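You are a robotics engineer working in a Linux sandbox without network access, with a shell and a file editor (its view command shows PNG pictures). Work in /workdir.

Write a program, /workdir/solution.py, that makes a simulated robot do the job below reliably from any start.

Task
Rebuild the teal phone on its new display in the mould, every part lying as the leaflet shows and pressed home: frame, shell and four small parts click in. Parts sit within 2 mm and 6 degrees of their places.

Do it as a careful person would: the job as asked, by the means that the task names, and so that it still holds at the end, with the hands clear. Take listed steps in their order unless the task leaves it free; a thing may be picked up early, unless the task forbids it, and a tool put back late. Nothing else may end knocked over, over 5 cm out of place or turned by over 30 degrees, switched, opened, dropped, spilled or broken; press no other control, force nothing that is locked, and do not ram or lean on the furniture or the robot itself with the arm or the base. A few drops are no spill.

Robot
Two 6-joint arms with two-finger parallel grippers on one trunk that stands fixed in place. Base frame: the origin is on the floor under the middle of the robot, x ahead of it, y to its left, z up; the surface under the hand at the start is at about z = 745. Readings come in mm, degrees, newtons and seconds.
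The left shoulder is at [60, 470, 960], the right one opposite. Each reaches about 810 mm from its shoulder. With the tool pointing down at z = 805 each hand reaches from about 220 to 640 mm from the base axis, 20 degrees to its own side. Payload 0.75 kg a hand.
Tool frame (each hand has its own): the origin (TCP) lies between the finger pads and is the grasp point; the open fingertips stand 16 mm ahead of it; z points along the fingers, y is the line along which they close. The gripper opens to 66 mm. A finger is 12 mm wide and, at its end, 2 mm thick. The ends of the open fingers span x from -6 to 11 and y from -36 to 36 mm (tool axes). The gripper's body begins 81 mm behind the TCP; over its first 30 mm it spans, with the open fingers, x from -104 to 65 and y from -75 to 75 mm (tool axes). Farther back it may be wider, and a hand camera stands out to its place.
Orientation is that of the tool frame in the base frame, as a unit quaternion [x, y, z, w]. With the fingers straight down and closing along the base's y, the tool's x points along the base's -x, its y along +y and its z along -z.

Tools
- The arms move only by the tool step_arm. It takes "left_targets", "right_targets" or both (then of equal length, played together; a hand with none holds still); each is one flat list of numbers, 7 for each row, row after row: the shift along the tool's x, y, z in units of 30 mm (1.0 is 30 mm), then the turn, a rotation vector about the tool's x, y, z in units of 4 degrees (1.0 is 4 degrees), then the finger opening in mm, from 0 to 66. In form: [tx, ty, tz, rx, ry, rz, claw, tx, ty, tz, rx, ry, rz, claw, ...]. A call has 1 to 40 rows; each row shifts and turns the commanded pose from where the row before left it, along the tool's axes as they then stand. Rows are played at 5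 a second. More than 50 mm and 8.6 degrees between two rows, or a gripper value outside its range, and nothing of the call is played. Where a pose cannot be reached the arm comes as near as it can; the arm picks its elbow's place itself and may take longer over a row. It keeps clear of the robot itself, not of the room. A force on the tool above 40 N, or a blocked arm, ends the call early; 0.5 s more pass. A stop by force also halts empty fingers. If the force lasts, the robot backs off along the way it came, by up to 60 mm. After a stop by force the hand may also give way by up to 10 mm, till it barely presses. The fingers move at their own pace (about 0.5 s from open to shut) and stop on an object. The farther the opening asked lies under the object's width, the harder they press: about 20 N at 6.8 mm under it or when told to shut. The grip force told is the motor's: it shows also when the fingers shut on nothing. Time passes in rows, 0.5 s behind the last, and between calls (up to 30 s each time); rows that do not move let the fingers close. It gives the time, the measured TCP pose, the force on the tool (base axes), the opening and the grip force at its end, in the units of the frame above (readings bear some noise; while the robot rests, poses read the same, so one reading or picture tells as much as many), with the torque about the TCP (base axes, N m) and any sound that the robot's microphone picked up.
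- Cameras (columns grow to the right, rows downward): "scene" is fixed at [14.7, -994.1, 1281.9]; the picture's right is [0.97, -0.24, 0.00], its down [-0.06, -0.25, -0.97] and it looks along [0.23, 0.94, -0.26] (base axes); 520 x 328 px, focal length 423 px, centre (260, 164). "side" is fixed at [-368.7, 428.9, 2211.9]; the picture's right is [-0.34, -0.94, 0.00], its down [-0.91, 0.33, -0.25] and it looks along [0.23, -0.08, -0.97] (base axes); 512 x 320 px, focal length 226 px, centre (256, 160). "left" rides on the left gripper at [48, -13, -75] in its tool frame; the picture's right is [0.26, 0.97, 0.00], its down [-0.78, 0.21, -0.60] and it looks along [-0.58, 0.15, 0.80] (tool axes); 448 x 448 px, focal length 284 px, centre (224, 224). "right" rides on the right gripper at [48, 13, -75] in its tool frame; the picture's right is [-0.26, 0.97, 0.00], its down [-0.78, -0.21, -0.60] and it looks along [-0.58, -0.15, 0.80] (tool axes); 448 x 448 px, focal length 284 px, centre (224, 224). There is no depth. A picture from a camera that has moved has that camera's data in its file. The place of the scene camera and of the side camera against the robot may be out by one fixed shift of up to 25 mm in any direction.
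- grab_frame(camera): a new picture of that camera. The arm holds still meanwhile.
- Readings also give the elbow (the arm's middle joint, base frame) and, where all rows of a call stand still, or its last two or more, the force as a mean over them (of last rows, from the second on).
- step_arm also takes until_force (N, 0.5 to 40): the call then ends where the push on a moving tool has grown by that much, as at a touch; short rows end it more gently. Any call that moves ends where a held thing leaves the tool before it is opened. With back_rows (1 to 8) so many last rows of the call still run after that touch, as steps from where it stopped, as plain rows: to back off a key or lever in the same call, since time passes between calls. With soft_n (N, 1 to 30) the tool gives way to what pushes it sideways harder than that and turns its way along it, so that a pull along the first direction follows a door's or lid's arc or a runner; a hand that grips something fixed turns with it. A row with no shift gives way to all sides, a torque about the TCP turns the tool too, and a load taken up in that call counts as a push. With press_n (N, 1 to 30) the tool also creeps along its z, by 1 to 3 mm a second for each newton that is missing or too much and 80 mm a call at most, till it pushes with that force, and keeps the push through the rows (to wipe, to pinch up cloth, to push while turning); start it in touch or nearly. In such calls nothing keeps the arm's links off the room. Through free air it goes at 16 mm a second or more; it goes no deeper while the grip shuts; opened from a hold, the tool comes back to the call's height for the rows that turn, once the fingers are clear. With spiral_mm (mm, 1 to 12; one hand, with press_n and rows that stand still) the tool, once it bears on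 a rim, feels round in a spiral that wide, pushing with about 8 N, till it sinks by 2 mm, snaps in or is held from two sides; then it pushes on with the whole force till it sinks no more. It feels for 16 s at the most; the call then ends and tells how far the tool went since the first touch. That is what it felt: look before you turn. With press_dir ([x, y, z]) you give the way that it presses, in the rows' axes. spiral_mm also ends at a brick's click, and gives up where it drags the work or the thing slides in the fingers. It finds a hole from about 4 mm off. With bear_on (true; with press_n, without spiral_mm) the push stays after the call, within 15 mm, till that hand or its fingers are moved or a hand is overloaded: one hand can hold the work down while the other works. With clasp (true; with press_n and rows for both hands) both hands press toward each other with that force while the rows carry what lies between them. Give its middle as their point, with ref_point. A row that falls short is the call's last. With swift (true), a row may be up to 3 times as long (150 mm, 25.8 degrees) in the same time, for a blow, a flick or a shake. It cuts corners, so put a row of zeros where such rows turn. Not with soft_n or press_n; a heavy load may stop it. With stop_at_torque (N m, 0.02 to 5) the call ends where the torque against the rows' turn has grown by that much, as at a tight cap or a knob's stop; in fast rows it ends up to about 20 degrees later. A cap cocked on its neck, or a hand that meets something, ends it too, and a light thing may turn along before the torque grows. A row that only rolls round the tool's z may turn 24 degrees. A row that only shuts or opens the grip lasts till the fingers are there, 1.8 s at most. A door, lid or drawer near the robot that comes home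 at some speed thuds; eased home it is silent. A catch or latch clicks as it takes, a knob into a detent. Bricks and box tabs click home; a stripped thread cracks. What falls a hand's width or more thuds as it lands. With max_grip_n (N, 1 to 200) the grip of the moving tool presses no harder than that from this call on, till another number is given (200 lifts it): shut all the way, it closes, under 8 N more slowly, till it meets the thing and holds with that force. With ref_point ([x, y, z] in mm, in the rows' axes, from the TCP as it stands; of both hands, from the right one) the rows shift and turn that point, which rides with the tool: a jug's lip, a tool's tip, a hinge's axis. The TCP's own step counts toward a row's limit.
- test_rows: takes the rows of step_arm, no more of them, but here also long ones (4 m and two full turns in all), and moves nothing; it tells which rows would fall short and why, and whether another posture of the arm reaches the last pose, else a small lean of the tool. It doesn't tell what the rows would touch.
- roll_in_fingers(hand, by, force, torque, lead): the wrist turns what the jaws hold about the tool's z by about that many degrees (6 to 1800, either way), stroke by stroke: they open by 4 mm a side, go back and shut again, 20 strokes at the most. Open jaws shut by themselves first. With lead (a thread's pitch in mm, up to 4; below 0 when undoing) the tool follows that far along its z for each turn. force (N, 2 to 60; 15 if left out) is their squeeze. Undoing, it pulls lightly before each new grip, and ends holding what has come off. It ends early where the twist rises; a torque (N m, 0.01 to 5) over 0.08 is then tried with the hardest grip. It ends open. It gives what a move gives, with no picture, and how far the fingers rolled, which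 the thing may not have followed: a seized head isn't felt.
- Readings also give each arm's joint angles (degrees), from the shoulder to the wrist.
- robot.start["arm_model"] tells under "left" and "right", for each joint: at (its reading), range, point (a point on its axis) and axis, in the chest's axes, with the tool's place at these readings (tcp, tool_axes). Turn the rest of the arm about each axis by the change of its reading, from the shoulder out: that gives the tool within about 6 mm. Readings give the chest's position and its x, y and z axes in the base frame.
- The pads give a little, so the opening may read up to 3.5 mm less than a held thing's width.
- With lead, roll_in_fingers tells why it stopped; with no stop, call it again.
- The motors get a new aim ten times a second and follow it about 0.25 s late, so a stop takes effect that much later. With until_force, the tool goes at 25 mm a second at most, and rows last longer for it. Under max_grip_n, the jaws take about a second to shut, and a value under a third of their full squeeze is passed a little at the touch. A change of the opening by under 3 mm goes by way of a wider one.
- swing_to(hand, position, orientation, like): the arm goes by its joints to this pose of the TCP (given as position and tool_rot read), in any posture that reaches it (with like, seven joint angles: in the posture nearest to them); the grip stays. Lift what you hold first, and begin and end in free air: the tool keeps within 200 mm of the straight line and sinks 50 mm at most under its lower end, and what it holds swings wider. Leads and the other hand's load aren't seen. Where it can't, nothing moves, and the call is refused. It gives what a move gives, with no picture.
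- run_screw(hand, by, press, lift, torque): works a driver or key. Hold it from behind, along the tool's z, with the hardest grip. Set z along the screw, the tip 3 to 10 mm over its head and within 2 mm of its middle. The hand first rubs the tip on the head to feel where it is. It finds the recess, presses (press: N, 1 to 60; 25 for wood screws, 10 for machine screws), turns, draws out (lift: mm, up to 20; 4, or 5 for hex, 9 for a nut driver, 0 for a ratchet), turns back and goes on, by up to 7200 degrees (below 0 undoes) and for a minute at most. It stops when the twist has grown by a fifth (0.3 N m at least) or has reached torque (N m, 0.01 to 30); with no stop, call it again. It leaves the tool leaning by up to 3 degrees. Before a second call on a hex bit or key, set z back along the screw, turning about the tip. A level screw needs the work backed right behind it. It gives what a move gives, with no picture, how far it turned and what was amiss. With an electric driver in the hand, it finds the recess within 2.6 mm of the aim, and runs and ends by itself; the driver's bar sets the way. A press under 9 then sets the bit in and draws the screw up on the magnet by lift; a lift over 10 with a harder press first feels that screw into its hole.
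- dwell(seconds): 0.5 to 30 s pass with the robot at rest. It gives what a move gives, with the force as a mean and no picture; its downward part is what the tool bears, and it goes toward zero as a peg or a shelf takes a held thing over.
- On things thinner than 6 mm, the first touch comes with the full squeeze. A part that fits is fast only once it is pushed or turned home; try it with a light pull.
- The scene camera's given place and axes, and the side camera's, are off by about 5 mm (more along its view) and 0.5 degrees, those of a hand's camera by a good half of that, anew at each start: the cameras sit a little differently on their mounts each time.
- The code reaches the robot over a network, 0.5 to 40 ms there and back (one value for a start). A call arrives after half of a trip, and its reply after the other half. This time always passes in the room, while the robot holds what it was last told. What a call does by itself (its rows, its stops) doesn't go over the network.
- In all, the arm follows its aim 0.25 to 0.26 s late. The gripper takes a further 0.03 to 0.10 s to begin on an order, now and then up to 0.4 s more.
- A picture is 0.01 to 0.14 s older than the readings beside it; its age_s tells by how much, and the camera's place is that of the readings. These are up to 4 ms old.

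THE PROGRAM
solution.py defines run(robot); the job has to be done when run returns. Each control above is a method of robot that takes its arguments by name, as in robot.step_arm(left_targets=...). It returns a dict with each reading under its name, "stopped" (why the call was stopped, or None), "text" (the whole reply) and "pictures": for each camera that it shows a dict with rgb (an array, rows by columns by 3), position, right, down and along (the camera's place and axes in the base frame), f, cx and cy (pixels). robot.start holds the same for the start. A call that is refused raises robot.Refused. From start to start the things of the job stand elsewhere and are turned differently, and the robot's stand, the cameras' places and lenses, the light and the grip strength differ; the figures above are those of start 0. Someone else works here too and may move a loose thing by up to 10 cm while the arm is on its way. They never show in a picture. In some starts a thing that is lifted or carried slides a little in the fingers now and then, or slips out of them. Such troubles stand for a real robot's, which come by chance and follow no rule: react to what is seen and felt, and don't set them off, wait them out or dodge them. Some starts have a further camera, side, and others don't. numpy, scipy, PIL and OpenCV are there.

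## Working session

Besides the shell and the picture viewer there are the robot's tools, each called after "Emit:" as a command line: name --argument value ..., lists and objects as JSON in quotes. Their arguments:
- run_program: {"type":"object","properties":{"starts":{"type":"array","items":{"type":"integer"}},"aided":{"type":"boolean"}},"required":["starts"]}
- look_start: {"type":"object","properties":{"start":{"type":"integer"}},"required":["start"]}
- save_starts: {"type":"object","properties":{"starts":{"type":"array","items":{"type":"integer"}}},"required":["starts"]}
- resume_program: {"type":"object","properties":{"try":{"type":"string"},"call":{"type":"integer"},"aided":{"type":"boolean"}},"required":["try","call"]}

Start 0 reads:
t: 0.0
left_position: [354.3, 222.4, 1074.8]
left_tool_rot: [0.001, 1.0, 0.006, -0.005]
left_contact_force: [0.2, -0.3, -0.3]
left_torque: [-0.04, 0.02, -0.01]
left_opening: 66.2
left_finger_force: 0.0
left_joint angles: [40.1, 5.6, 0.0, 80.2, -0.1, 95.1, 40.0]
left_elbow: [130.7, 412.9, 1255.3]
right_position: [330.8, -121.2, 1019.9]
right_tool_rot: [-0.002, 1.0, -0.007, -0.004]
right_contact_force: [-0.3, 0.0, -0.8]
right_torque: [0.05, -0.02, 0.02]
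right_opening: 66.2
right_finger_force: 0.0
right_joint angles: [52.2, 17.1, 0.0, 74.8, 0.0, 89.1, 51.9]
right_elbow: [149.1, -353.8, 1226.8]
chest position: [-0.0, -0.0, 959.9]
chest axes: [[1.0, 0.0, 0.0], [0.0, 1.0, 0.0], [0.0, 0.0, 1.0]]
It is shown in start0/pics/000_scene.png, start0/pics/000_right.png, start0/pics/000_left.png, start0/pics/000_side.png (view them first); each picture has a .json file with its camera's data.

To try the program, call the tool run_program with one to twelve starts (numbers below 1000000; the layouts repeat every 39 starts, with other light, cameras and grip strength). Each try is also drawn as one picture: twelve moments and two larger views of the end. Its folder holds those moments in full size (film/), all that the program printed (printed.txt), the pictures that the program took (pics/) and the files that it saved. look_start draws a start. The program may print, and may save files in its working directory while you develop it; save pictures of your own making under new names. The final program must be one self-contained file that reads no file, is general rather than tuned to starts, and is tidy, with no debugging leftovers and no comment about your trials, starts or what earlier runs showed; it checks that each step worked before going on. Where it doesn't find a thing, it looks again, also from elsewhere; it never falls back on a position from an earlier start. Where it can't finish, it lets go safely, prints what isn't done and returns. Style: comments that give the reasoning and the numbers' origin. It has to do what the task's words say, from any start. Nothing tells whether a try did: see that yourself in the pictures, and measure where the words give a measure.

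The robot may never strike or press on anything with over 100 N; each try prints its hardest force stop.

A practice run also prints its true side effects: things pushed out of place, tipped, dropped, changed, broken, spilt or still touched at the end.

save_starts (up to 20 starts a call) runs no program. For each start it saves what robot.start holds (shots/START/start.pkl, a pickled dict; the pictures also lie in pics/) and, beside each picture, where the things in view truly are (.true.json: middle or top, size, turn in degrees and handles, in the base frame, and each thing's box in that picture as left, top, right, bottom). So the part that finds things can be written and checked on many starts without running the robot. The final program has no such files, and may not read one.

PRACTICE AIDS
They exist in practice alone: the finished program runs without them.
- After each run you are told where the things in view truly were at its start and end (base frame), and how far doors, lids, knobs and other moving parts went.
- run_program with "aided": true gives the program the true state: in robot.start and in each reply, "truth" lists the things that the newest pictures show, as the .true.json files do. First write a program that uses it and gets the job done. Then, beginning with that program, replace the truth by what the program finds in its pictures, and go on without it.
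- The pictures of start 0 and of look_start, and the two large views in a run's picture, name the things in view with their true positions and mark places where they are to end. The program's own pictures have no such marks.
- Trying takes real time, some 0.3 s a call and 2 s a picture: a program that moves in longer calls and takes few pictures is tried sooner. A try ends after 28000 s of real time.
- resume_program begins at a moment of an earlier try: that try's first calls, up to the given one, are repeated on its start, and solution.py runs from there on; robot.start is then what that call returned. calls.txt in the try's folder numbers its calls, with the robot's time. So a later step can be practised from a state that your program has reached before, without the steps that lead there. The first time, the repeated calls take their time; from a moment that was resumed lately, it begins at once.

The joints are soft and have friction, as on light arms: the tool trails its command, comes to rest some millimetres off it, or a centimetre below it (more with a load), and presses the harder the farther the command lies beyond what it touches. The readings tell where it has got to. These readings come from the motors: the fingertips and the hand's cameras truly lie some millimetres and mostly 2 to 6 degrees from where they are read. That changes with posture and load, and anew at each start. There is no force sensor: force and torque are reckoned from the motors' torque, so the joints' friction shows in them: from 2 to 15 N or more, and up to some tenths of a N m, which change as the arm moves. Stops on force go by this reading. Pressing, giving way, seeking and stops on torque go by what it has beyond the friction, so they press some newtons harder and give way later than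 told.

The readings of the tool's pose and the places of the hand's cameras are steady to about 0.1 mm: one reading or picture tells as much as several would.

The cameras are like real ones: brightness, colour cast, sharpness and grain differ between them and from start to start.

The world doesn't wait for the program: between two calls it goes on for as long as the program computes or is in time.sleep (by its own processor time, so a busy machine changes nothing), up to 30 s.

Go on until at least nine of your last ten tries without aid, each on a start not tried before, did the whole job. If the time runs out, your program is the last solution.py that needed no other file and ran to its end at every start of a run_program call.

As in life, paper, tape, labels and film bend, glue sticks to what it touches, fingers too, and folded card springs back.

```bash
cd /workdir; ls -laR . | head -50; cat start0/pics/*.json; nproc; free -g
```

```text
.:
total 16
drwxr-xr-x  4 agent agent 4096 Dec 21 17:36 .
drwxr-xr-x 22 root  root  4096 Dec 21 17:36 ..
drwxr-xr-x  2 agent agent 4096 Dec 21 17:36 pics
drwxr-xr-x  3 agent agent 4096 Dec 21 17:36 start0

./pics:
total 8
drwxr-xr-x 2 agent agent 4096 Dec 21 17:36 .
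drwxr-xr-x 4 agent agent 4096 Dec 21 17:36 ..

./start0:
total 12
drwxr-xr-x 3 agent agent 4096 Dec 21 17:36 .
drwxr-xr-x 4 agent agent 4096 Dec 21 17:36 ..
drwxr-xr-x 2 agent agent 4096 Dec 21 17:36 pics

./start0/pics:
total 940
drwxr-xr-x 2 agent agent   4096 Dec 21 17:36 .
drwxr-xr-x 3 agent agent   4096 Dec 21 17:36 ..
-rw-r--r-- 1 agent agent    195 Jan  1  1970 000_left.json
-rw-r--r-- 1 agent agent 257746 Jan  1  1970 000_left.png
-rw-r--r-- 1 agent agent    197 Jan  1  1970 000_right.json
-rw-r--r-- 1 agent agent 237374 Jan  1  1970 000_right.png
-rw-r--r-- 1 agent agent    195 Jan  1  1970 000_scene.json
-rw-r--r-- 1 agent agent 221324 Jan  1  1970 000_scene.png
-rw-r--r-- 1 agent agent    197 Jan  1  1970 000_side.json
-rw-r--r-- 1 agent agent 216739 Jan  1  1970 000_side.png
{"position": [306.4, 207.7, 1149.8], "right": [-0.256, 0.9666, 0.0127], "down": [0.7814, 0.1992, 0.5913], "along": [0.5691, 0.1614, -0.8063], "f": 284.3, "cx": 224.0, "cy": 224.0, "age_s": 0.016}{"position": [283.8, -107.8, 1095.5], "right": [0.2495, 0.9683, -0.0156], "down": [0.7821, -0.192, 0.5928], "along": [0.571, -0.1602, -0.8052], "f": 284.3, "cx": 224.0, "cy": 224.0, "age_s": 0.041}{"position": [14.7, -994.1, 1281.9], "right": [0.9718, -0.2358, 0.0], "down": [-0.0603, -0.2486, -0.9667], "along": [0.228, 0.9394, -0.2559], "f": 423.2, "cx": 260.0, "cy": 164.0, "age_s": 0.031}{"position": [-368.7, 428.9, 2211.9], "right": [-0.3383, -0.9411, 0.0], "down": [-0.9112, 0.3275, -0.2497], "along": [0.235, -0.0845, -0.9683], "f": 225.7, "cx": 256.0, "cy": 160.0, "age_s": 0.017}2
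               total        used        free      shared  buff/cache   available
Mem:               3           0           3           0           0           3
Swap:              0           0           0
```

View /workdir/start0/pics/000_scene.png

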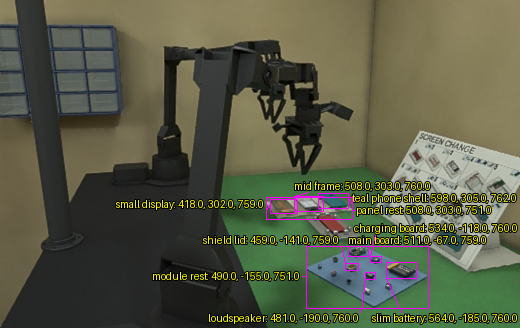

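View /workdir/start0/pics/000_right.png

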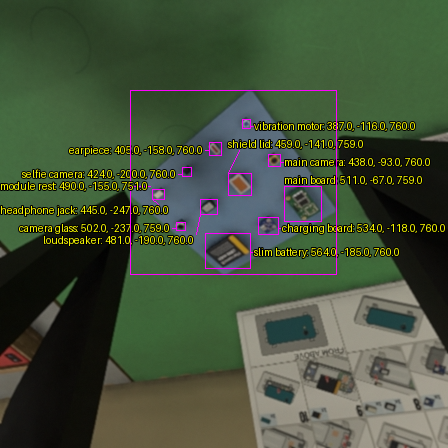

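View /workdir/start0/pics/000_left.png

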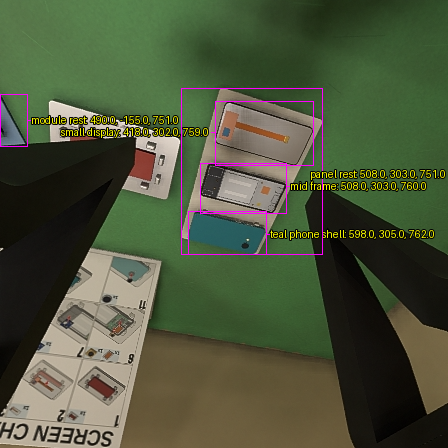

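View /workdir/start0/pics/000_side.png

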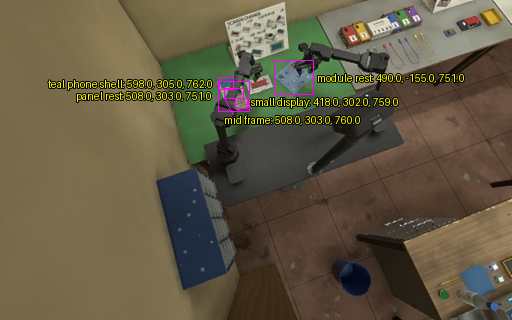

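Emit:
save_starts --starts '[0,1,2,3,4,5,6,7,8,9,10,11,12,13,14,15,16,17,18,19]'

```text
shots/0: start.pkl, pics/000_scene.true.json, pics/000_right.true.json, pics/000_left.true.json, pics/000_side.true.json
shots/1: start.pkl, pics/000_scene.true.json, pics/000_right.true.json, pics/000_left.true.json, pics/000_side.true.json
shots/2: start.pkl, pics/000_scene.true.json, pics/000_right.true.json, pics/000_left.true.json, pics/000_side.true.json
shots/3: start.pkl, pics/000_scene.true.json, pics/000_right.true.json, pics/000_left.true.json, pics/000_side.true.json
shots/4: start.pkl, pics/000_scene.true.json, pics/000_right.true.json, pics/000_left.true.json, pics/000_side.true.json
shots/5: start.pkl, pics/000_scene.true.json, pics/000_right.true.json, pics/000_left.true.json, pics/000_side.true.json
shots/6: start.pkl, pics/000_scene.true.json, pics/000_right.true.json, pics/000_left.true.json, pics/000_side.true.json
shots/7: start.pkl, pics/000_scene.true.json, pics/000_right.true.json, pics/000_left.true.json, pics/000_side.true.json
shots/8: start.pkl, pics/000_scene.true.json, pics/000_right.true.json, pics/000_left.true.json, pics/000_side.true.json
shots/9: start.pkl, pics/000_scene.true.json, pics/000_right.true.json, pics/000_left.true.json, pics/000_side.true.json
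shots/10: start.pkl, pics/000_scene.true.json, pics/000_right.true.json, pics/000_left.true.json, pics/000_side.true.json
shots/11: start.pkl, pics/000_scene.true.json, pics/000_right.true.json, pics/000_left.true.json, pics/000_side.true.json
shots/12: start.pkl, pics/000_scene.true.json, pics/000_right.true.json, pics/000_left.true.json, pics/000_side.true.json
shots/13: start.pkl, pics/000_scene.true.json, pics/000_right.true.json, pics/000_left.true.json, pics/000_side.true.json
shots/14: start.pkl, pics/000_scene.true.json, pics/000_right.true.json, pics/000_left.true.json, pics/000_side.true.json
shots/15: start.pkl, pics/000_scene.true.json, pics/000_right.true.json, pics/000_left.true.json, pics/000_side.true.json
shots/16: start.pkl, pics/000_scene.true.json, pics/000_right.true.json, pics/000_left.true.json, pics/000_side.true.json
shots/17: start.pkl, pics/000_scene.true.json, pics/000_right.true.json, pics/000_left.true.json, pics/000_side.true.json
shots/18: start.pkl, pics/000_scene.true.json, pics/000_right.true.json, pics/000_left.true.json, pics/000_side.true.json
shots/19: start.pkl, pics/000_scene.true.json, pics/000_right.true.json, pics/000_left.true.json, pics/000_side.true.json
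```

Emit:
look_start --start 1

```text
t: 0.0
left_position: [345.2, 234.8, 1003.8]
left_tool_rot: [0.001, 1.0, 0.004, -0.004]
left_contact_force: [0.4, 1.1, 1.0]
left_torque: [-0.02, 0.03, 0.0]
left_opening: 65.9
left_finger_force: 0.2
left_joint angles: [39.5, 3.3, 0.0, 96.8, 0.0, 80.6, 39.4]
left_elbow: [118.1, 422.6, 1256.8]
right_position: [350.4, -39.4, 1008.3]
right_tool_rot: [-0.002, 1.0, -0.007, -0.005]
right_contact_force: [-0.5, -0.6, -1.0]
right_torque: [0.01, 0.01, -0.04]
right_opening: 66.1
right_finger_force: 0.1
right_joint angles: [56.0, 36.4, 0.0, 45.6, 0.1, 99.0, 55.7]
right_elbow: [186.2, -282.5, 1165.6]
chest position: [0.0, -0.1, 959.9]
chest axes: [[1.0, -0.0002, 0.0], [0.0002, 1.0, 0.0], [0.0, 0.0, 1.0]]
pictures: runs/002_start1/pics/000_scene.png, runs/002_start1/pics/000_right.png, runs/002_start1/pics/000_left.png, runs/002_start1/pics/000_side.png
```

```bash
cd /workdir; ls -R shots/0; cat shots/0/pics/000_scene.true.json; echo; cat shots/0/pics/000_right.true.json; echo; cat shots/0/pics/000_left.true.json; python3 -c "
import pickle
d=pickle.load(open('shots/0/start.pkl','rb'))
for k,v in d.items():
    if k=='pictures':
        for c,p in v.items(): print(c,{a:(b.shape if a=='rgb' else b) for a,b in p.items()})
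    else: print(k,':',v)
"; python3 -c "import cv2,scipy,numpy,sys;print(cv2.__version__,scipy.__version__,numpy.__version__,sys.version)"; pip list 2>/dev/null; which gcc g++ cc
```

```text
shots/0:
pics
start.pkl

shots/0/pics:
000_left.json
000_left.png
000_left.true.json
000_right.json
000_right.png
000_right.true.json
000_scene.json
000_scene.png
000_scene.true.json
000_side.json
000_side.png
000_side.true.json
{"time_s": 0.0, "things": [{"name": "small display", "centre": [418.0, 302.0, 759.0], "size": [128.0, 59.0, 2.0], "yaw": -89.0, "tilt": 0, "foot_top_z": [758.0, 760.0], "box": [270, 199, 297, 213]}, {"name": "earpiece", "centre": [405.0, -158.0, 760.0], "size": [7.0, 14.0, 4.0], "yaw": -66.0, "tilt": 0, "foot_top_z": [758.0, 762.0]}, {"name": "selfie camera", "centre": [424.0, -200.0, 760.0], "size": [8.0, 8.0, 5.0], "yaw": -66.0, "tilt": 0, "foot_top_z": [758.0, 763.0]}, {"name": "vibration motor", "centre": [387.0, -116.0, 760.0], "size": [9.0, 9.0, 4.0], "yaw": -66.0, "tilt": 0, "foot_top_z": [758.0, 762.0]}, {"name": "main board", "centre": [511.0, -67.0, 759.0], "size": [28.0, 50.0, 2.0], "yaw": -66.0, "tilt": 0, "foot_top_z": [758.0, 760.0], "box": [348, 246, 368, 256]}, {"name": "charging board", "centre": [534.0, -118.0, 760.0], "size": [20.0, 22.0, 4.0], "yaw": -66.0, "tilt": 0, "foot_top_z": [758.0, 762.0], "box": [370, 256, 381, 262]}, {"name": "headphone jack", "centre": [445.0, -247.0, 760.0], "size": [14.0, 7.0, 4.0], "yaw": -66.0, "tilt": 0, "foot_top_z": [758.0, 762.0]}, {"name": "slim battery", "centre": [564.0, -185.0, 760.0], "size": [53.0, 43.0, 5.0], "yaw": -66.0, "tilt": 0, "foot_top_z": [758.0, 763.0], "box": [386, 262, 416, 278]}, {"name": "mid frame", "centre": [508.0, 303.0, 760.0], "size": [128.0, 59.0, 5.0], "yaw": -89.0, "tilt":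 0, "foot_top_z": [758.0, 763.0], "box": [294, 196, 323, 211]}, {"name": "main camera", "centre": [438.0, -93.0, 760.0], "size": [11.0, 11.0, 4.0], "yaw": -66.0, "tilt": 0, "foot_top_z": [758.0, 762.0]}, {"name": "shield lid", "centre": [459.0, -141.0, 759.0], "size": [17.0, 25.0, 2.0], "yaw": -66.0, "tilt": 0, "foot_top_z": [758.0, 760.0], "box": [345, 263, 358, 270]}, {"name": "loudspeaker", "centre": [481.0, -190.0, 760.0], "size": [19.0, 13.0, 4.0], "yaw": -66.0, "tilt": 0, "foot_top_z": [758.0, 762.0], "box": [365, 272, 375, 279]}, {"name": "teal phone shell", "centre": [598.0, 305.0, 762.0], "size": [128.0, 59.0, 7.0], "yaw": -89.0, "tilt": 0, "foot_top_z": [758.0, 765.0], "box": [318, 193, 348, 208]}, {"name": "camera glass", "centre": [502.0, -237.0, 759.0], "size": [13.0, 13.0, 3.0], "yaw": -66.0, "tilt": 0, "foot_top_z": [758.0, 761.0]}, {"name": "module rest", "centre": [490.0, -155.0, 751.0], "size": [206.0, 204.0, 13.0], "yaw": -66.0, "tilt": 0, "foot_top_z": [745.0, 758.0], "box": [306, 246, 428, 308]}, {"name": "panel rest", "centre": [508.0, 303.0, 751.0], "size": [150.0, 262.0, 13.0], "yaw": -89.0, "tilt": 0, "foot_top_z": [745.0, 758.0], "box": [266, 197, 352, 219]}]}
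{"time_s": 0.0, "things": [{"name": "small display", "centre": [418.0, 302.0, 759.0], "size": [128.0, 59.0, 2.0], "yaw": -89.0, "tilt": 0, "foot_top_z": [758.0, 760.0]}, {"name": "earpiece", "centre": [405.0, -158.0, 760.0], "size": [7.0, 14.0, 4.0], "yaw": -66.0, "tilt": 0, "foot_top_z": [758.0, 762.0], "box": [209, 142, 221, 155]}, {"name": "selfie camera", "centre": [424.0, -200.0, 760.0], "size": [8.0, 8.0, 5.0], "yaw": -66.0, "tilt": 0, "foot_top_z": [758.0, 763.0], "box": [182, 167, 191, 176]}, {"name": "vibration motor", "centre": [387.0, -116.0, 760.0], "size": [9.0, 9.0, 4.0], "yaw": -66.0, "tilt": 0, "foot_top_z": [758.0, 762.0], "box": [242, 119, 250, 128]}, {"name": "main board", "centre": [511.0, -67.0, 759.0], "size": [28.0, 50.0, 2.0], "yaw": -66.0, "tilt": 0, "foot_top_z": [758.0, 760.0], "box": [284, 186, 321, 221]}, {"name": "charging board", "centre": [534.0, -118.0, 760.0], "size": [20.0, 22.0, 4.0], "yaw": -66.0, "tilt": 0, "foot_top_z": [758.0, 762.0], "box": [258, 217, 278, 234]}, {"name": "headphone jack", "centre": [445.0, -247.0, 760.0], "size": [14.0, 7.0, 4.0], "yaw": -66.0, "tilt": 0, "foot_top_z": [758.0, 762.0], "box": [152, 189, 164, 199]}, {"name": "slim battery", "centre": [564.0, -185.0, 760.0], "size": [53.0, 43.0, 5.0], "yaw": -66.0, "tilt": 0, "foot_top_z": [758.0, 763.0], "box": [205, 233, 250, 268]}, {"name": "mid frame", "centre": [508.0, 303.0, 760.0], "size": [128.0, 59.0, 5.0], "yaw": -89.0, "tilt": 0, "foot_top_z": [758.0, 763.0]}, {"name": "main camera", "centre": [438.0, -93.0, 760.0], "size": [11.0, 11.0, 4.0], "yaw": -66.0, "tilt": 0, "foot_top_z": [758.0, 762.0], "box": [268, 154, 280, 166]}, {"name": "shield lid", "centre": [459.0, -141.0, 759.0], "size": [17.0, 25.0, 2.0], "yaw": -66.0, "tilt": 0, "foot_top_z": [758.0,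 760.0], "box": [228, 173, 251, 195]}, {"name": "loudspeaker", "centre": [481.0, -190.0, 760.0], "size": [19.0, 13.0, 4.0], "yaw": -66.0, "tilt": 0, "foot_top_z": [758.0, 762.0], "box": [200, 199, 217, 214]}, {"name": "teal phone shell", "centre": [598.0, 305.0, 762.0], "size": [128.0, 59.0, 7.0], "yaw": -89.0, "tilt": 0, "foot_top_z": [758.0, 765.0]}, {"name": "camera glass", "centre": [502.0, -237.0, 759.0], "size": [13.0, 13.0, 3.0], "yaw": -66.0, "tilt": 0, "foot_top_z": [758.0, 761.0], "box": [176, 222, 185, 230]}, {"name": "module rest", "centre": [490.0, -155.0, 751.0], "size": [206.0, 204.0, 13.0], "yaw": -66.0, "tilt": 0, "foot_top_z": [745.0, 758.0], "box": [130, 90, 336, 274]}, {"name": "panel rest", "centre": [508.0, 303.0, 751.0], "size": [150.0, 262.0, 13.0], "yaw": -89.0, "tilt": 0, "foot_top_z": [745.0, 758.0]}]}
{"time_s": 0.0, "things": [{"name": "small display", "centre": [418.0, 302.0, 759.0], "size": [128.0, 59.0, 2.0], "yaw": -89.0, "tilt": 0, "foot_top_z": [758.0, 760.0], "box": [215, 101, 313, 165]}, {"name": "earpiece", "centre": [405.0, -158.0, 760.0], "size": [7.0, 14.0, 4.0], "yaw": -66.0, "tilt": 0, "foot_top_z": [758.0, 762.0]}, {"name": "selfie camera", "centre": [424.0, -200.0, 760.0], "size": [8.0, 8.0, 5.0], "yaw": -66.0, "tilt": 0, "foot_top_z": [758.0, 763.0]}, {"name": "vibration motor", "centre": [387.0, -116.0, 760.0], "size": [9.0, 9.0, 4.0], "yaw": -66.0, "tilt": 0, "foot_top_z": [758.0, 762.0]}, {"name": "main board", "centre": [511.0, -67.0, 759.0], "size": [28.0, 50.0, 2.0], "yaw": -66.0, "tilt": 0, "foot_top_z": [758.0, 760.0]}, {"name": "charging board", "centre": [534.0, -118.0, 760.0], "size": [20.0, 22.0, 4.0], "yaw": -66.0, "tilt": 0, "foot_top_z": [758.0, 762.0]}, {"name": "headphone jack", "centre": [445.0, -247.0, 760.0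], "size": [14.0, 7.0, 4.0], "yaw": -66.0, "tilt": 0, "foot_top_z": [758.0, 762.0]}, {"name": "slim battery", "centre": [564.0, -185.0, 760.0], "size": [53.0, 43.0, 5.0], "yaw": -66.0, "tilt": 0, "foot_top_z": [758.0, 763.0]}, {"name": "mid frame", "centre": [508.0, 303.0, 760.0], "size": [128.0, 59.0, 5.0], "yaw": -89.0, "tilt": 0, "foot_top_z": [758.0, 763.0], "box": [200, 163, 286, 213]}, {"name": "main camera", "centre": [438.0, -93.0, 760.0], "size": [11.0, 11.0, 4.0], "yaw": -66.0, "tilt": 0, "foot_top_z": [758.0, 762.0]}, {"name": "shield lid", "centre": [459.0, -141.0, 759.0], "size": [17.0, 25.0, 2.0], "yaw": -66.0, "tilt": 0, "foot_top_z": [758.0, 760.0]}, {"name": "loudspeaker", "centre": [481.0, -190.0, 760.0], "size": [19.0, 13.0, 4.0], "yaw": -66.0, "tilt": 0, "foot_top_z": [758.0, 762.0]}, {"name": "teal phone shell", "centre": [598.0, 305.0, 762.0], "size": [128.0, 59.0, 7.0], "yaw": -89.0, "tilt": 0, "foot_top_z": [758.0, 765.0], "box": [188, 211, 266, 254]}, {"name": "camera glass", "centre": [502.0, -237.0, 759.0], "size": [13.0, 13.0, 3.0], "yaw": -66.0, "tilt": 0, "foot_top_z": [758.0, 761.0]}, {"name": "module rest", "centre": [490.0, -155.0, 751.0], "size": [206.0, 204.0, 13.0], "yaw": -66.0, "tilt": 0, "foot_top_z": [745.0, 758.0], "box": [0, 94, 27, 146]}, {"name": "panel rest", "centre": [508.0, 303.0, 751.0], "size": [150.0, 262.0, 13.0], "yaw": -89.0, "tilt": 0, "foot_top_z": [745.0, 758.0], "box": [181, 88, 322, 254]}]}stopped : None
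text : t: 0.0
left_position: [354.3, 222.4, 1074.8]
left_tool_rot: [0.001, 1.0, 0.006, -0.005]
left_contact_force: [0.2, -0.3, -0.3]
left_torque: [-0.04, 0.02, -0.01]
left_opening: 66.2
left_finger_force: 0.0
left_joint angles: [40.1, 5.6, 0.0, 80.2, -0.1, 95.1, 40.0]
left_elbow: [130.7, 412.9, 1255.3]
right_position: [330.8, -121.2, 1019.9]
right_tool_rot: [-0.002, 1.0, -0.007, -0.004]
right_contact_force: [-0.3, 0.0, -0.8]
right_torque: [0.05, -0.02, 0.02]
right_opening: 66.2
right_finger_force: 0.0
right_joint angles: [52.2, 17.1, 0.0, 74.8, 0.0, 89.1, 51.9]
right_elbow: [149.1, -353.8, 1226.8]
chest position: [-0.0, -0.0, 959.9]
chest axes: [[1.0, 0.0, 0.0], [0.0, 1.0, 0.0], [0.0, 0.0, 1.0]]
t : 0.0
left_position : [354.3, 222.4, 1074.8]
left_tool_rot : [0.001, 1.0, 0.006, -0.005]
left_contact_force : [0.2, -0.3, -0.3]
left_torque : [-0.04, 0.02, -0.01]
left_opening : 66.2
left_finger_force : 0.0
left_joint angles : [40.1, 5.6, 0.0, 80.2, -0.1, 95.1, 40.0]
left_elbow : [130.7, 412.9, 1255.3]
right_position : [330.8, -121.2, 1019.9]
right_tool_rot : [-0.002, 1.0, -0.007, -0.004]
right_contact_force : [-0.3, 0.0, -0.8]
right_torque : [0.05, -0.02, 0.02]
right_opening : 66.2
right_finger_force : 0.0
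right_joint angles : [52.2, 17.1, 0.0, 74.8, 0.0, 89.1, 51.9]
right_elbow : [149.1, -353.8, 1226.8]
chest position : [-0.0, -0.0, 959.9]
chest axes : [[1.0, 0.0, 0.0], [0.0, 1.0, 0.0], [0.0, 0.0, 1.0]]
scene {'position': array([  14.7, -994.1, 1281.9]), 'right': array([ 0.9718, -0.2358,  0.    ]), 'down': array([-0.0603, -0.2486, -0.9667]), 'along': array([ 0.228 ,  0.9394, -0.2559]), 'f': 423.2, 'cx': 260.0, 'cy': 164.0, 'age_s': 0.031, 'rgb': (328, 520, 3)}
right {'position': array([ 283.8, -107.8, 1095.5]), 'right': array([ 0.2495,  0.9683, -0.0156]), 'down': array([ 0.7821, -0.192 ,  0.5928]), 'along': array([ 0.571 , -0.1602, -0.8052]), 'f': 284.3, 'cx': 224.0, 'cy': 224.0, 'age_s': 0.041, 'rgb': (448, 448, 3)}
left {'position': array([ 306.4,  207.7, 1149.8]), 'right': array([-0.256 ,  0.9666,  0.0127]), 'down': array([0.7814, 0.1992, 0.5913]), 'along': array([ 0.5691,  0.1614, -0.8063]), 'f': 284.3, 'cx': 224.0, 'cy': 224.0, 'age_s': 0.016, 'rgb': (448, 448, 3)}
side {'position': array([-368.7,  428.9, 2211.9]), 'right': array([-0.3383, -0.9411,  0.    ]), 'down': array([-0.9112,  0.3275, -0.2497]), 'along': array([ 0.235 , -0.0845, -0.9683]), 'f': 225.7, 'cx': 256.0, 'cy': 160.0, 'age_s': 0.017, 'rgb': (320, 512, 3)}
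arm_model : {'left': {'at': [40.13, 5.6, 0.0, 80.24, -0.08, 95.08, 39.99], 'range': [[-175.0, 175.0], [-104.0, 70.0], [0.0, 0.0], [2.0, 178.0], [-175.0, 175.0], [-105.0, 126.0], [-175.0, 175.0]], 'point': [[60.0, 470.0, -48.0], [60.0, 470.0, 0.0], [60.0, 470.0, 0.0], [127.7, 412.9, 292.8], [280.2, 284.4, 307.2], [356.5, 220.1, 314.5], [355.3, 221.3, 209.8]], 'axis': [[0.0, 0.0, -1.0], [0.6445, 0.7646, 0.0], [0.0, 0.0, 0.0], [0.6445, 0.7646, 0.0], [-0.7626, 0.6428, -0.0724], [0.6444, 0.7647, 0.0014], [0.0114, -0.0115, 0.9999]], 'slides': [False, False, False, False, False, False, False], 'tcp': [354.3, 222.4, 114.8], 'tool_axes': [[-0.9999, 0.0015, 0.0106], [0.0016, 0.9999, 0.0114], [-0.0106, 0.0115, -0.9999]]}, 'right': {'at': [52.17, 17.09, 0.0, 74.78, 0.0, 89.09, 51.87], 'range': [[-175.0, 175.0], [-104.0, 70.0], [0.0, 0.0], [2.0, 178.0], [-175.0, 175.0], [-105.0, 126.0], [-175.0, 175.0]], 'point': [[60.0, -470.0, -48.1], [60.0, -470.0, 0.0], [60.0, -470.0, 0.0], [149.0, -355.4, 269.3], [271.6, -197.5, 262.7], [332.9, -118.6, 259.5], [331.8, -120.0, 154.8]], 'axis': [[0.0, 0.0, 1.0], [-0.7898, 0.6133, 0.0], [0.0, 0.0, 0.0], [-0.7898, 0.6133, 0.0], [0.613, 0.7894, -0.0326], [-0.7898, 0.6133, 0.0], [-0.0103, -0.0132, -0.9999]], 'slides': [False, False, False, False, False, False, False], 'tcp': [330.9, -121.2, 59.8], 'tool_axes': [[-0.9999, -0.0043, 0.0095], [-0.0044, 0.9999, -0.0132], [-0.0095, -0.0132, -0.9999]]}}
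4.12.0 1.16.1 2.3.5 3.13.15 (main, Aug  5 2026, 12:25:43) [GCC 15.3.0]which: no gcc in (/usr/local/sbin:/usr/local/bin:/usr/sbin:/usr/bin:/sbin:/bin)
which: no g++ in (/usr/local/sbin:/usr/local/bin:/usr/sbin:/usr/bin:/sbin:/bin)
which: no cc in (/usr/local/sbin:/usr/local/bin:/usr/sbin:/usr/bin:/sbin:/bin)
```

View /workdir/runs/002_start1/pics/000_right.png

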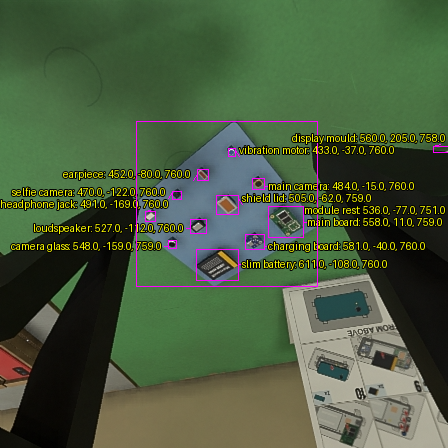

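View /workdir/runs/002_start1/pics/000_left.png

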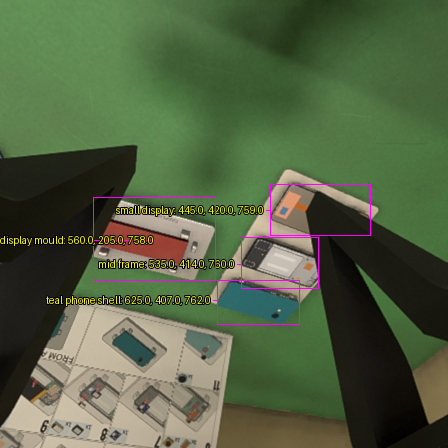

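Emit:
save_starts --starts '[20,21,22,23,24,25,26,27,28,29,30,31,32,33,34,35,36,37,38]'

```text
shots/20: start.pkl, pics/000_scene.true.json, pics/000_right.true.json, pics/000_left.true.json, pics/000_side.true.json
shots/21: start.pkl, pics/000_scene.true.json, pics/000_right.true.json, pics/000_left.true.json, pics/000_side.true.json
shots/22: start.pkl, pics/000_scene.true.json, pics/000_right.true.json, pics/000_left.true.json, pics/000_side.true.json
shots/23: start.pkl, pics/000_scene.true.json, pics/000_right.true.json, pics/000_left.true.json, pics/000_side.true.json
shots/24: start.pkl, pics/000_scene.true.json, pics/000_right.true.json, pics/000_left.true.json, pics/000_side.true.json
shots/25: start.pkl, pics/000_scene.true.json, pics/000_right.true.json, pics/000_left.true.json, pics/000_side.true.json
shots/26: start.pkl, pics/000_scene.true.json, pics/000_right.true.json, pics/000_left.true.json, pics/000_side.true.json
shots/27: start.pkl, pics/000_scene.true.json, pics/000_right.true.json, pics/000_left.true.json, pics/000_side.true.json
shots/28: start.pkl, pics/000_scene.true.json, pics/000_right.true.json, pics/000_left.true.json, pics/000_side.true.json
shots/29: start.pkl, pics/000_scene.true.json, pics/000_right.true.json, pics/000_left.true.json, pics/000_side.true.json
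shots/30: start.pkl, pics/000_scene.true.json, pics/000_right.true.json, pics/000_left.true.json, pics/000_side.true.json
shots/31: start.pkl, pics/000_scene.true.json, pics/000_right.true.json, pics/000_left.true.json, pics/000_side.true.json
shots/32: start.pkl, pics/000_scene.true.json, pics/000_right.true.json, pics/000_left.true.json, pics/000_side.true.json
shots/33: start.pkl, pics/000_scene.true.json, pics/000_right.true.json, pics/000_left.true.json, pics/000_side.true.json
shots/34: start.pkl, pics/000_scene.true.json, pics/000_right.true.json, pics/000_left.true.json, pics/000_side.true.json
shots/35: start.pkl, pics/000_scene.true.json, pics/000_right.true.json, pics/000_left.true.json, pics/000_side.true.json
shots/36: start.pkl, pics/000_scene.true.json, pics/000_right.true.json, pics/000_left.true.json, pics/000_side.true.json
shots/37: start.pkl, pics/000_scene.true.json, pics/000_right.true.json, pics/000_left.true.json, pics/000_side.true.json
shots/38: start.pkl, pics/000_scene.true.json, pics/000_right.true.json, pics/000_left.true.json, pics/000_side.true.json
```

```bash
cd /workdir; cat > tab.py <<'E'
import json,glob,pickle,numpy as np
for s in range(39):
    T={}
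    for f in glob.glob(f'shots/{s}/pics/*.true.json'):
        for t in json.load(open(f))['things']: T[t['name']]=t
    d=pickle.load(open(f'shots/{s}/start.pkl','rb'))
    o=f'{s:2d} '
    for n in ['display mould','panel rest','module rest']:
        o+= f"{n[:7]} {T[n]['centre']} {T[n]['yaw']} | " if n in T else '-- | '
    print(o,len(T),list(d['pictures']),d['left_position'],d['right_position'],round(d['pictures']['left']['f']),round(d['pictures']['right']['f']))
    if s in(1,2):
        for t in T.values(): print('    ',t)
E
python3 tab.py
```

```text
 0 -- | panel r [508.0, 303.0, 751.0] -89.0 | module  [490.0, -155.0, 751.0] -66.0 |  16 ['scene', 'right', 'left', 'side'] [354.3, 222.4, 1074.8] [330.8, -121.2, 1019.9] 284 284
 1 display [560.0, 205.0, 758.0] -90.0 | -- | module  [536.0, -77.0, 751.0] -66.0 |  16 ['scene', 'right', 'left', 'side'] [345.2, 234.8, 1003.8] [350.4, -39.4, 1008.3] 284 284
     {'name': 'small display', 'centre': [445.0, 420.0, 759.0], 'size': [128.0, 59.0, 2.0], 'yaw': -94.0, 'tilt': 0, 'foot_top_z': [758.0, 760.0], 'box': [270, 184, 370, 235]}
     {'name': 'earpiece', 'centre': [452.0, -80.0, 760.0], 'size': [7.0, 14.0, 4.0], 'yaw': -66.0, 'tilt': 0, 'foot_top_z': [758.0, 762.0]}
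     {'name': 'selfie camera', 'centre': [470.0, -122.0, 760.0], 'size': [8.0, 8.0, 5.0], 'yaw': -66.0, 'tilt': 0, 'foot_top_z': [758.0, 763.0]}
     {'name': 'vibration motor', 'centre': [433.0, -37.0, 760.0], 'size': [9.0, 9.0, 4.0], 'yaw': -66.0, 'tilt': 0, 'foot_top_z': [758.0, 762.0]}
     {'name': 'main board', 'centre': [558.0, 11.0, 759.0], 'size': [28.0, 50.0, 2.0], 'yaw': -66.0, 'tilt': 0, 'foot_top_z': [758.0, 760.0]}
     {'name': 'charging board', 'centre': [581.0, -40.0, 760.0], 'size': [20.0, 22.0, 4.0], 'yaw': -66.0, 'tilt': 0, 'foot_top_z': [758.0, 762.0]}
     {'name': 'headphone jack', 'centre': [491.0, -169.0, 760.0], 'size': [14.0, 7.0, 4.0], 'yaw': -66.0, 'tilt': 0, 'foot_top_z': [758.0, 762.0]}
     {'name': 'slim battery', 'centre': [611.0, -108.0, 760.0], 'size': [53.0, 43.0, 5.0], 'yaw': -66.0, 'tilt': 0, 'foot_top_z': [758.0, 763.0]}
     {'name': 'mid frame', 'centre': [535.0, 414.0, 760.0], 'size': [128.0, 59.0, 5.0], 'yaw': -94.0, 'tilt': 0, 'foot_top_z': [758.0, 763.0], 'box': [241, 237, 318, 288]}
     {'name': 'main camera', 'centre': [484.0, -15.0, 760.0], 'size': [11.0, 11.0, 4.0], 'yaw': -66.0, 'tilt': 0, 'foot_top_z': [758.0, 762.0]}
     {'name': 'shield lid', 'centre': [505.0, -62.0, 759.0], 'size': [17.0, 25.0, 2.0], 'yaw': -66.0, 'tilt': 0, 'foot_top_z': [758.0, 760.0]}
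     {'name': 'loudspeaker', 'centre': [527.0, -112.0, 760.0], 'size': [19.0, 13.0, 4.0], 'yaw': -66.0, 'tilt': 0, 'foot_top_z': [758.0, 762.0]}
     {'name': 'teal phone shell', 'centre': [625.0, 407.0, 762.0], 'size': [128.0, 59.0, 7.0], 'yaw': -94.0, 'tilt': 0, 'foot_top_z': [758.0, 765.0], 'box': [217, 280, 299, 324]}
     {'name': 'camera glass', 'centre': [548.0, -159.0, 759.0], 'size': [13.0, 13.0, 3.0], 'yaw': -66.0, 'tilt': 0, 'foot_top_z': [758.0, 761.0]}
     {'name': 'module rest', 'centre': [536.0, -77.0, 751.0], 'size': [206.0, 204.0, 13.0], 'yaw': -66.0, 'tilt': 0, 'foot_top_z': [745.0, 758.0]}
     {'name': 'display mould', 'centre': [560.0, 205.0, 758.0], 'size': [176.0, 106.0, 27.0], 'yaw': -90.0, 'tilt': 0, 'foot_top_z': [745.0, 772.0], 'box': [93, 197, 215, 280]}
 2 display [510.0, 105.0, 758.0] -90.0 | panel r [493.0, 351.0, 751.0] -100.0 | module  [507.0, -164.0, 751.0] -83.0 |  16 ['scene', 'right', 'left', 'side'] [357.9, 214.8, 1052.5] [347.1, -61.1, 1006.9] 284 284
     {'name': 'small display', 'centre': [404.0, 367.0, 759.0], 'size': [128.0, 59.0, 2.0], 'yaw': -100.0, 'tilt': 0, 'foot_top_z': [758.0, 760.0], 'box': [273, 83, 378, 155]}
     {'name': 'earpiece', 'centre': [425.0, -142.0, 760.0], 'size': [7.0, 14.0, 4.0], 'yaw': -83.0, 'tilt': 0, 'foot_top_z': [758.0, 762.0]}
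     {'name': 'selfie camera', 'centre': [431.0, -187.0, 760.0], 'size': [8.0, 8.0, 5.0], 'yaw': -83.0, 'tilt': 0, 'foot_top_z': [758.0, 763.0]}
     {'name': 'vibration motor', 'centre': [420.0, -96.0, 760.0], 'size': [9.0, 9.0, 4.0], 'yaw': -83.0, 'tilt': 0, 'foot_top_z': [758.0, 762.0]}
     {'name': 'main board', 'centre': [554.0, -86.0, 759.0], 'size': [28.0, 50.0, 2.0], 'yaw': -83.0, 'tilt': 0, 'foot_top_z': [758.0, 760.0]}
     {'name': 'charging board', 'centre': [560.0, -141.0, 760.0], 'size': [20.0, 22.0, 4.0], 'yaw': -83.0, 'tilt': 0, 'foot_top_z': [758.0, 762.0]}
     {'name': 'headphone jack', 'centre': [437.0, -239.0, 760.0], 'size': [14.0, 7.0, 4.0], 'yaw': -83.0, 'tilt': 0, 'foot_top_z': [758.0, 762.0]}
     {'name': 'slim battery', 'centre': [569.0, -215.0, 760.0], 'size': [53.0, 43.0, 5.0], 'yaw': -83.0, 'tilt': 0, 'foot_top_z': [758.0, 763.0]}
     {'name': 'mid frame', 'centre': [493.0, 351.0, 760.0], 'size': [128.0, 59.0, 5.0], 'yaw': -100.0, 'tilt': 0, 'foot_top_z': [758.0, 763.0], 'box': [248, 151, 340, 202]}
     {'name': 'main camera', 'centre': [475.0, -89.0, 760.0], 'size': [11.0, 11.0, 4.0], 'yaw': -83.0, 'tilt': 0, 'foot_top_z': [758.0, 762.0]}
     {'name': 'shield lid', 'centre': [482.0, -141.0, 759.0], 'size': [17.0, 25.0, 2.0], 'yaw': -83.0, 'tilt': 0, 'foot_top_z': [758.0, 760.0]}
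     {'name': 'loudspeaker', 'centre': [488.0, -194.0, 760.0], 'size': [19.0, 13.0, 4.0], 'yaw': -83.0, 'tilt': 0, 'foot_top_z': [758.0, 762.0]}
     {'name': 'teal phone shell', 'centre': [581.0, 334.0, 762.0], 'size': [128.0, 59.0, 7.0], 'yaw': -100.0, 'tilt': 0, 'foot_top_z': [758.0, 765.0], 'box': [228, 203, 309, 248]}
     {'name': 'module rest', 'centre': [507.0, -164.0, 751.0], 'size': [206.0, 204.0, 13.0], 'yaw': -83.0, 'tilt': 0, 'foot_top_z': [745.0, 758.0]}
     {'name': 'display mould', 'centre': [510.0, 105.0, 758.0], 'size': [176.0, 106.0, 27.0], 'yaw': -90.0, 'tilt': 0, 'foot_top_z': [745.0, 772.0], 'box': [52, 126, 189, 209]}
     {'name': 'panel rest', 'centre': [493.0, 351.0, 751.0], 'size': [150.0, 262.0, 13.0], 'yaw': -100.0, 'tilt': 0, 'foot_top_z': [745.0, 758.0], 'box': [220, 68, 386, 248]}
 3 display [510.0, 105.0, 758.0] -90.0 | -- | module  [532.0, -144.0, 751.0] -95.0 |  16 ['scene', 'right', 'left', 'side'] [302.5, 183.5, 1074.0] [339.7, -93.6, 1010.3] 284 284
 4 display [510.0, 105.0, 758.0] -90.0 | panel r [528.0, 307.0, 751.0] -81.0 | module  [498.0, -143.0, 751.0] -82.0 |  16 ['scene', 'right', 'left', 'side'] [450.3, 285.4, 983.8] [343.2, -79.5, 984.1] 284 284
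 5 display [510.0, 105.0, 758.0] -90.0 | panel r [437.0, 312.0, 751.0] -91.0 | -- |  16 ['scene', 'right', 'left', 'side'] [373.1, 186.4, 1000.4] [341.1, -88.0, 1026.1] 284 284
 6 display [510.0, 105.0, 758.0] -90.0 | -- | module  [438.0, -153.0, 751.0] -106.0 |  16 ['scene', 'right', 'left', 'side'] [365.0, 201.3, 981.5] [334.4, -110.9, 1009.8] 284 284
 7 display [510.0, 105.0, 758.0] -90.0 | panel r [527.0, 346.0, 751.0] -83.0 | -- |  16 ['scene', 'right', 'left', 'side'] [409.1, 231.9, 990.2] [337.8, -100.6, 1028.0] 284 284
 8 -- | panel r [513.0, 382.0, 751.0] -71.0 | module  [548.0, -115.0, 751.0] -92.0 |  16 ['scene', 'right', 'left', 'side'] [427.7, 331.3, 1024.4] [345.4, -68.2, 996.9] 284 284
 9 display [510.0, 105.0, 758.0] -90.0 | panel r [540.0, 305.0, 751.0] -96.0 | module  [473.0, -182.0, 751.0] -70.0 |  16 ['scene', 'right', 'left', 'side'] [304.5, 179.9, 1074.1] [341.1, -89.5, 1027.4] 284 284
10 -- | panel r [563.0, 315.0, 751.0] -101.0 | module  [421.0, -104.0, 751.0] -91.0 |  16 ['scene', 'right', 'left', 'side'] [400.6, 326.5, 987.8] [336.5, -104.7, 1043.9] 284 284
11 display [510.0, 105.0, 758.0] -90.0 | -- | module  [507.0, -128.0, 751.0] -74.0 |  16 ['scene', 'right', 'left', 'side'] [350.3, 227.3, 1064.8] [342.9, -82.1, 1029.5] 284 284
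12 display [510.0, 105.0, 758.0] -90.0 | panel r [475.0, 368.0, 751.0] -68.0 | -- |  9 ['scene', 'right', 'left', 'side'] [444.7, 308.0, 1016.3] [364.2, -668.3, 1050.9] 284 284
13 display [510.0, 105.0, 758.0] -90.0 | panel r [539.0, 350.0, 751.0] -92.0 | module  [483.0, -160.0, 751.0] -72.0 |  16 ['scene', 'right', 'left', 'side'] [374.5, 184.4, 1014.5] [278.3, -75.7, 1061.1] 284 284
14 display [510.0, 105.0, 758.0] -90.0 | panel r [486.0, 361.0, 751.0] -96.0 | -- |  9 ['scene', 'right', 'left', 'side'] [387.2, 280.8, 991.0] [359.4, -674.5, 1039.2] 284 284
15 display [510.0, 105.0, 758.0] -90.0 | panel r [479.0, 361.0, 751.0] -96.0 | module  [542.0, -153.0, 751.0] -88.0 |  15 ['scene', 'right', 'left', 'side'] [308.5, 172.9, 1052.5] [345.4, -69.8, 985.3] 284 284
16 display [560.0, 105.0, 758.0] -90.0 | panel r [462.0, 333.0, 751.0] -69.0 | module  [570.0, -161.0, 751.0] -84.0 |  16 ['scene', 'right', 'left', 'side'] [313.5, 164.1, 1078.2] [329.9, -123.7, 1051.9] 284 284
17 display [510.0, 155.0, 758.0] -90.0 | panel r [549.0, 376.0, 751.0] -97.0 | module  [481.0, -124.0, 751.0] -124.0 |  16 ['scene', 'right', 'left', 'side'] [425.4, 382.0, 1056.1] [280.2, -67.3, 1058.6] 284 284
18 display [560.0, 155.0, 758.0] -90.0 | panel r [602.0, 391.0, 751.0] -71.0 | module  [458.0, -91.0, 751.0] -68.0 |  16 ['scene', 'right', 'left', 'side'] [477.3, 347.3, 997.2] [280.7, -66.2, 1087.5] 284 284
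19 display [510.0, 105.0, 758.0] -90.0 | panel r [535.0, 330.0, 751.0] -81.0 | -- |  16 ['scene', 'right', 'left', 'side'] [375.6, 237.8, 984.7] [325.6, -135.0, 1060.1] 284 284
20 -- | panel r [462.0, 363.0, 751.0] -106.0 | module  [438.0, -151.0, 751.0] -96.0 |  16 ['scene', 'right', 'left', 'side'] [355.9, 218.3, 1022.6] [339.2, -94.9, 1014.8] 284 284
21 -- | panel r [590.0, 345.0, 751.0] -69.0 | module  [513.0, -144.0, 751.0] -86.0 |  16 ['scene', 'right', 'left', 'side'] [388.3, 264.0, 1060.7] [340.5, -92.9, 1027.2] 284 284
22 display [510.0, 105.0, 758.0] -90.0 | panel r [525.0, 350.0, 751.0] -97.0 | -- |  16 ['scene', 'right', 'left', 'side'] [390.1, 256.5, 988.8] [334.3, -112.4, 1003.4] 284 284
23 -- | panel r [460.0, 384.0, 751.0] -91.0 | module  [558.0, -102.0, 751.0] -59.0 |  16 ['scene', 'right', 'left', 'side'] [358.0, 276.6, 1081.1] [339.2, -95.9, 1016.2] 284 284
24 display [510.0, 105.0, 758.0] -90.0 | panel r [522.0, 370.0, 751.0] -109.0 | -- |  9 ['scene', 'right', 'left', 'side'] [310.9, 168.6, 1049.7] [363.2, -666.6, 976.4] 284 284
25 -- | panel r [555.0, 334.0, 751.0] -98.0 | module  [559.0, -146.0, 751.0] -106.0 |  16 ['scene', 'right', 'left', 'side'] [429.1, 320.1, 1039.5] [344.1, -76.5, 1021.4] 284 284
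26 display [610.0, 155.0, 758.0] -90.0 | panel r [500.0, 397.0, 751.0] -67.0 | module  [499.0, -92.0, 751.0] -68.0 |  16 ['scene', 'right', 'left', 'side'] [456.8, 314.7, 1001.8] [351.8, -25.2, 999.6] 284 284
27 display [510.0, 105.0, 758.0] -90.0 | panel r [439.0, 354.0, 751.0] -96.0 | -- |  16 ['scene', 'right', 'left', 'side'] [368.1, 196.5, 1012.6] [345.6, -71.3, 1028.5] 284 284
28 display [560.0, 105.0, 758.0] -90.0 | panel r [566.0, 369.0, 751.0] -74.0 | module  [511.0, -133.0, 751.0] -105.0 |  16 ['scene', 'right', 'left', 'side'] [342.9, 236.8, 989.8] [279.0, -75.2, 1073.5] 284 284
29 display [510.0, 155.0, 758.0] -90.0 | panel r [429.0, 409.0, 751.0] -106.0 | module  [477.0, -110.0, 751.0] -76.0 |  16 ['scene', 'right', 'left', 'side'] [356.9, 268.4, 1031.7] [351.2, -26.5, 957.1] 284 284
30 display [510.0, 105.0, 758.0] -90.0 | -- | module  [480.0, -149.0, 751.0] -74.0 |  16 ['scene', 'right', 'left', 'side'] [334.9, 249.9, 1056.4] [340.4, -88.9, 983.4] 284 284
31 display [510.0, 105.0, 758.0] -90.0 | -- | -- |  8 ['scene', 'right', 'left', 'side'] [300.6, 186.2, 1078.2] [363.8, -668.2, 1029.2] 284 284
32 display [510.0, 105.0, 758.0] -90.0 | -- | module  [474.0, -138.0, 751.0] -97.0 |  16 ['scene', 'right', 'left', 'side'] [336.5, 248.3, 1081.2] [346.4, -67.7, 1028.0] 284 284
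33 display [510.0, 105.0, 758.0] -90.0 | -- | module  [557.0, -159.0, 751.0] -68.0 |  16 ['scene', 'right', 'left', 'side'] [357.6, 216.5, 1047.6] [397.5, -122.4, 958.0] 284 284
34 display [510.0, 105.0, 758.0] -90.0 | -- | module  [517.0, -122.0, 751.0] -92.0 |  16 ['scene', 'right', 'left', 'side'] [357.1, 216.7, 1040.7] [347.3, -61.7, 1017.8] 284 284
35 display [510.0, 105.0, 758.0] -90.0 | -- | module  [498.0, -180.0, 751.0] -103.0 |  16 ['scene', 'right', 'left', 'side'] [375.5, 181.7, 985.1] [346.3, -62.2, 1016.4] 284 284
36 display [560.0, 105.0, 758.0] -90.0 | panel r [562.0, 349.0, 751.0] -100.0 | -- |  16 ['scene', 'right', 'left', 'side'] [405.5, 247.0, 986.3] [343.1, -78.9, 1030.9] 284 284
37 -- | panel r [469.0, 361.0, 751.0] -91.0 | module  [458.0, -126.0, 751.0] -78.0 |  16 ['scene', 'right', 'left', 'side'] [357.1, 288.4, 1044.2] [283.1, -54.6, 1042.2] 284 284
38 display [510.0, 105.0, 758.0] -90.0 | panel r [509.0, 353.0, 751.0] -117.0 | -- |  9 ['scene', 'right', 'left', 'side'] [366.3, 200.3, 999.3] [360.3, -672.6, 1028.1] 284 284
```

```bash
cd /workdir; mkdir -p v; cat > mont.py <<'E'
import sys,cv2,numpy as np
# usage: mont.py out scale cols files...
out=sys.argv[1]; sc=float(sys.argv[2]); cols=int(sys.argv[3])
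ims=[cv2.imread(f) for f in sys.argv[4:]]
ims=[cv2.resize(i,None,fx=sc,fy=sc,interpolation=cv2.INTER_CUBIC if sc>1 else cv2.INTER_AREA) for i in ims]
h=max(i.shape[0] for i in ims); w=max(i.shape[1] for i in ims)
rows=(len(ims)+cols-1)//cols
M=np.zeros((rows*h,cols*w,3),np.uint8)
for k,i in enumerate(ims):
    r,c=divmod(k,cols); M[r*h:r*h+i.shape[0],c*w:c*w+i.shape[1]]=i
    cv2.putText(M,'/'.join(sys.argv[4+k].split('/')[-3::2])[-34:],(c*w+3,r*h+12),0,0.4,(0,255,255),1)
cv2.imwrite(out,M)
E
python3 mont.py v/a.png 0.9 4 shots/{0,1,2,3,4,5,12,14,17,18,26,31}/pics/000_scene.png; python3 mont.py v/b.png 1 4 shots/{0,2,12,17,26,31}/pics/000_{left,right}.png
```

```text
(no output)
```

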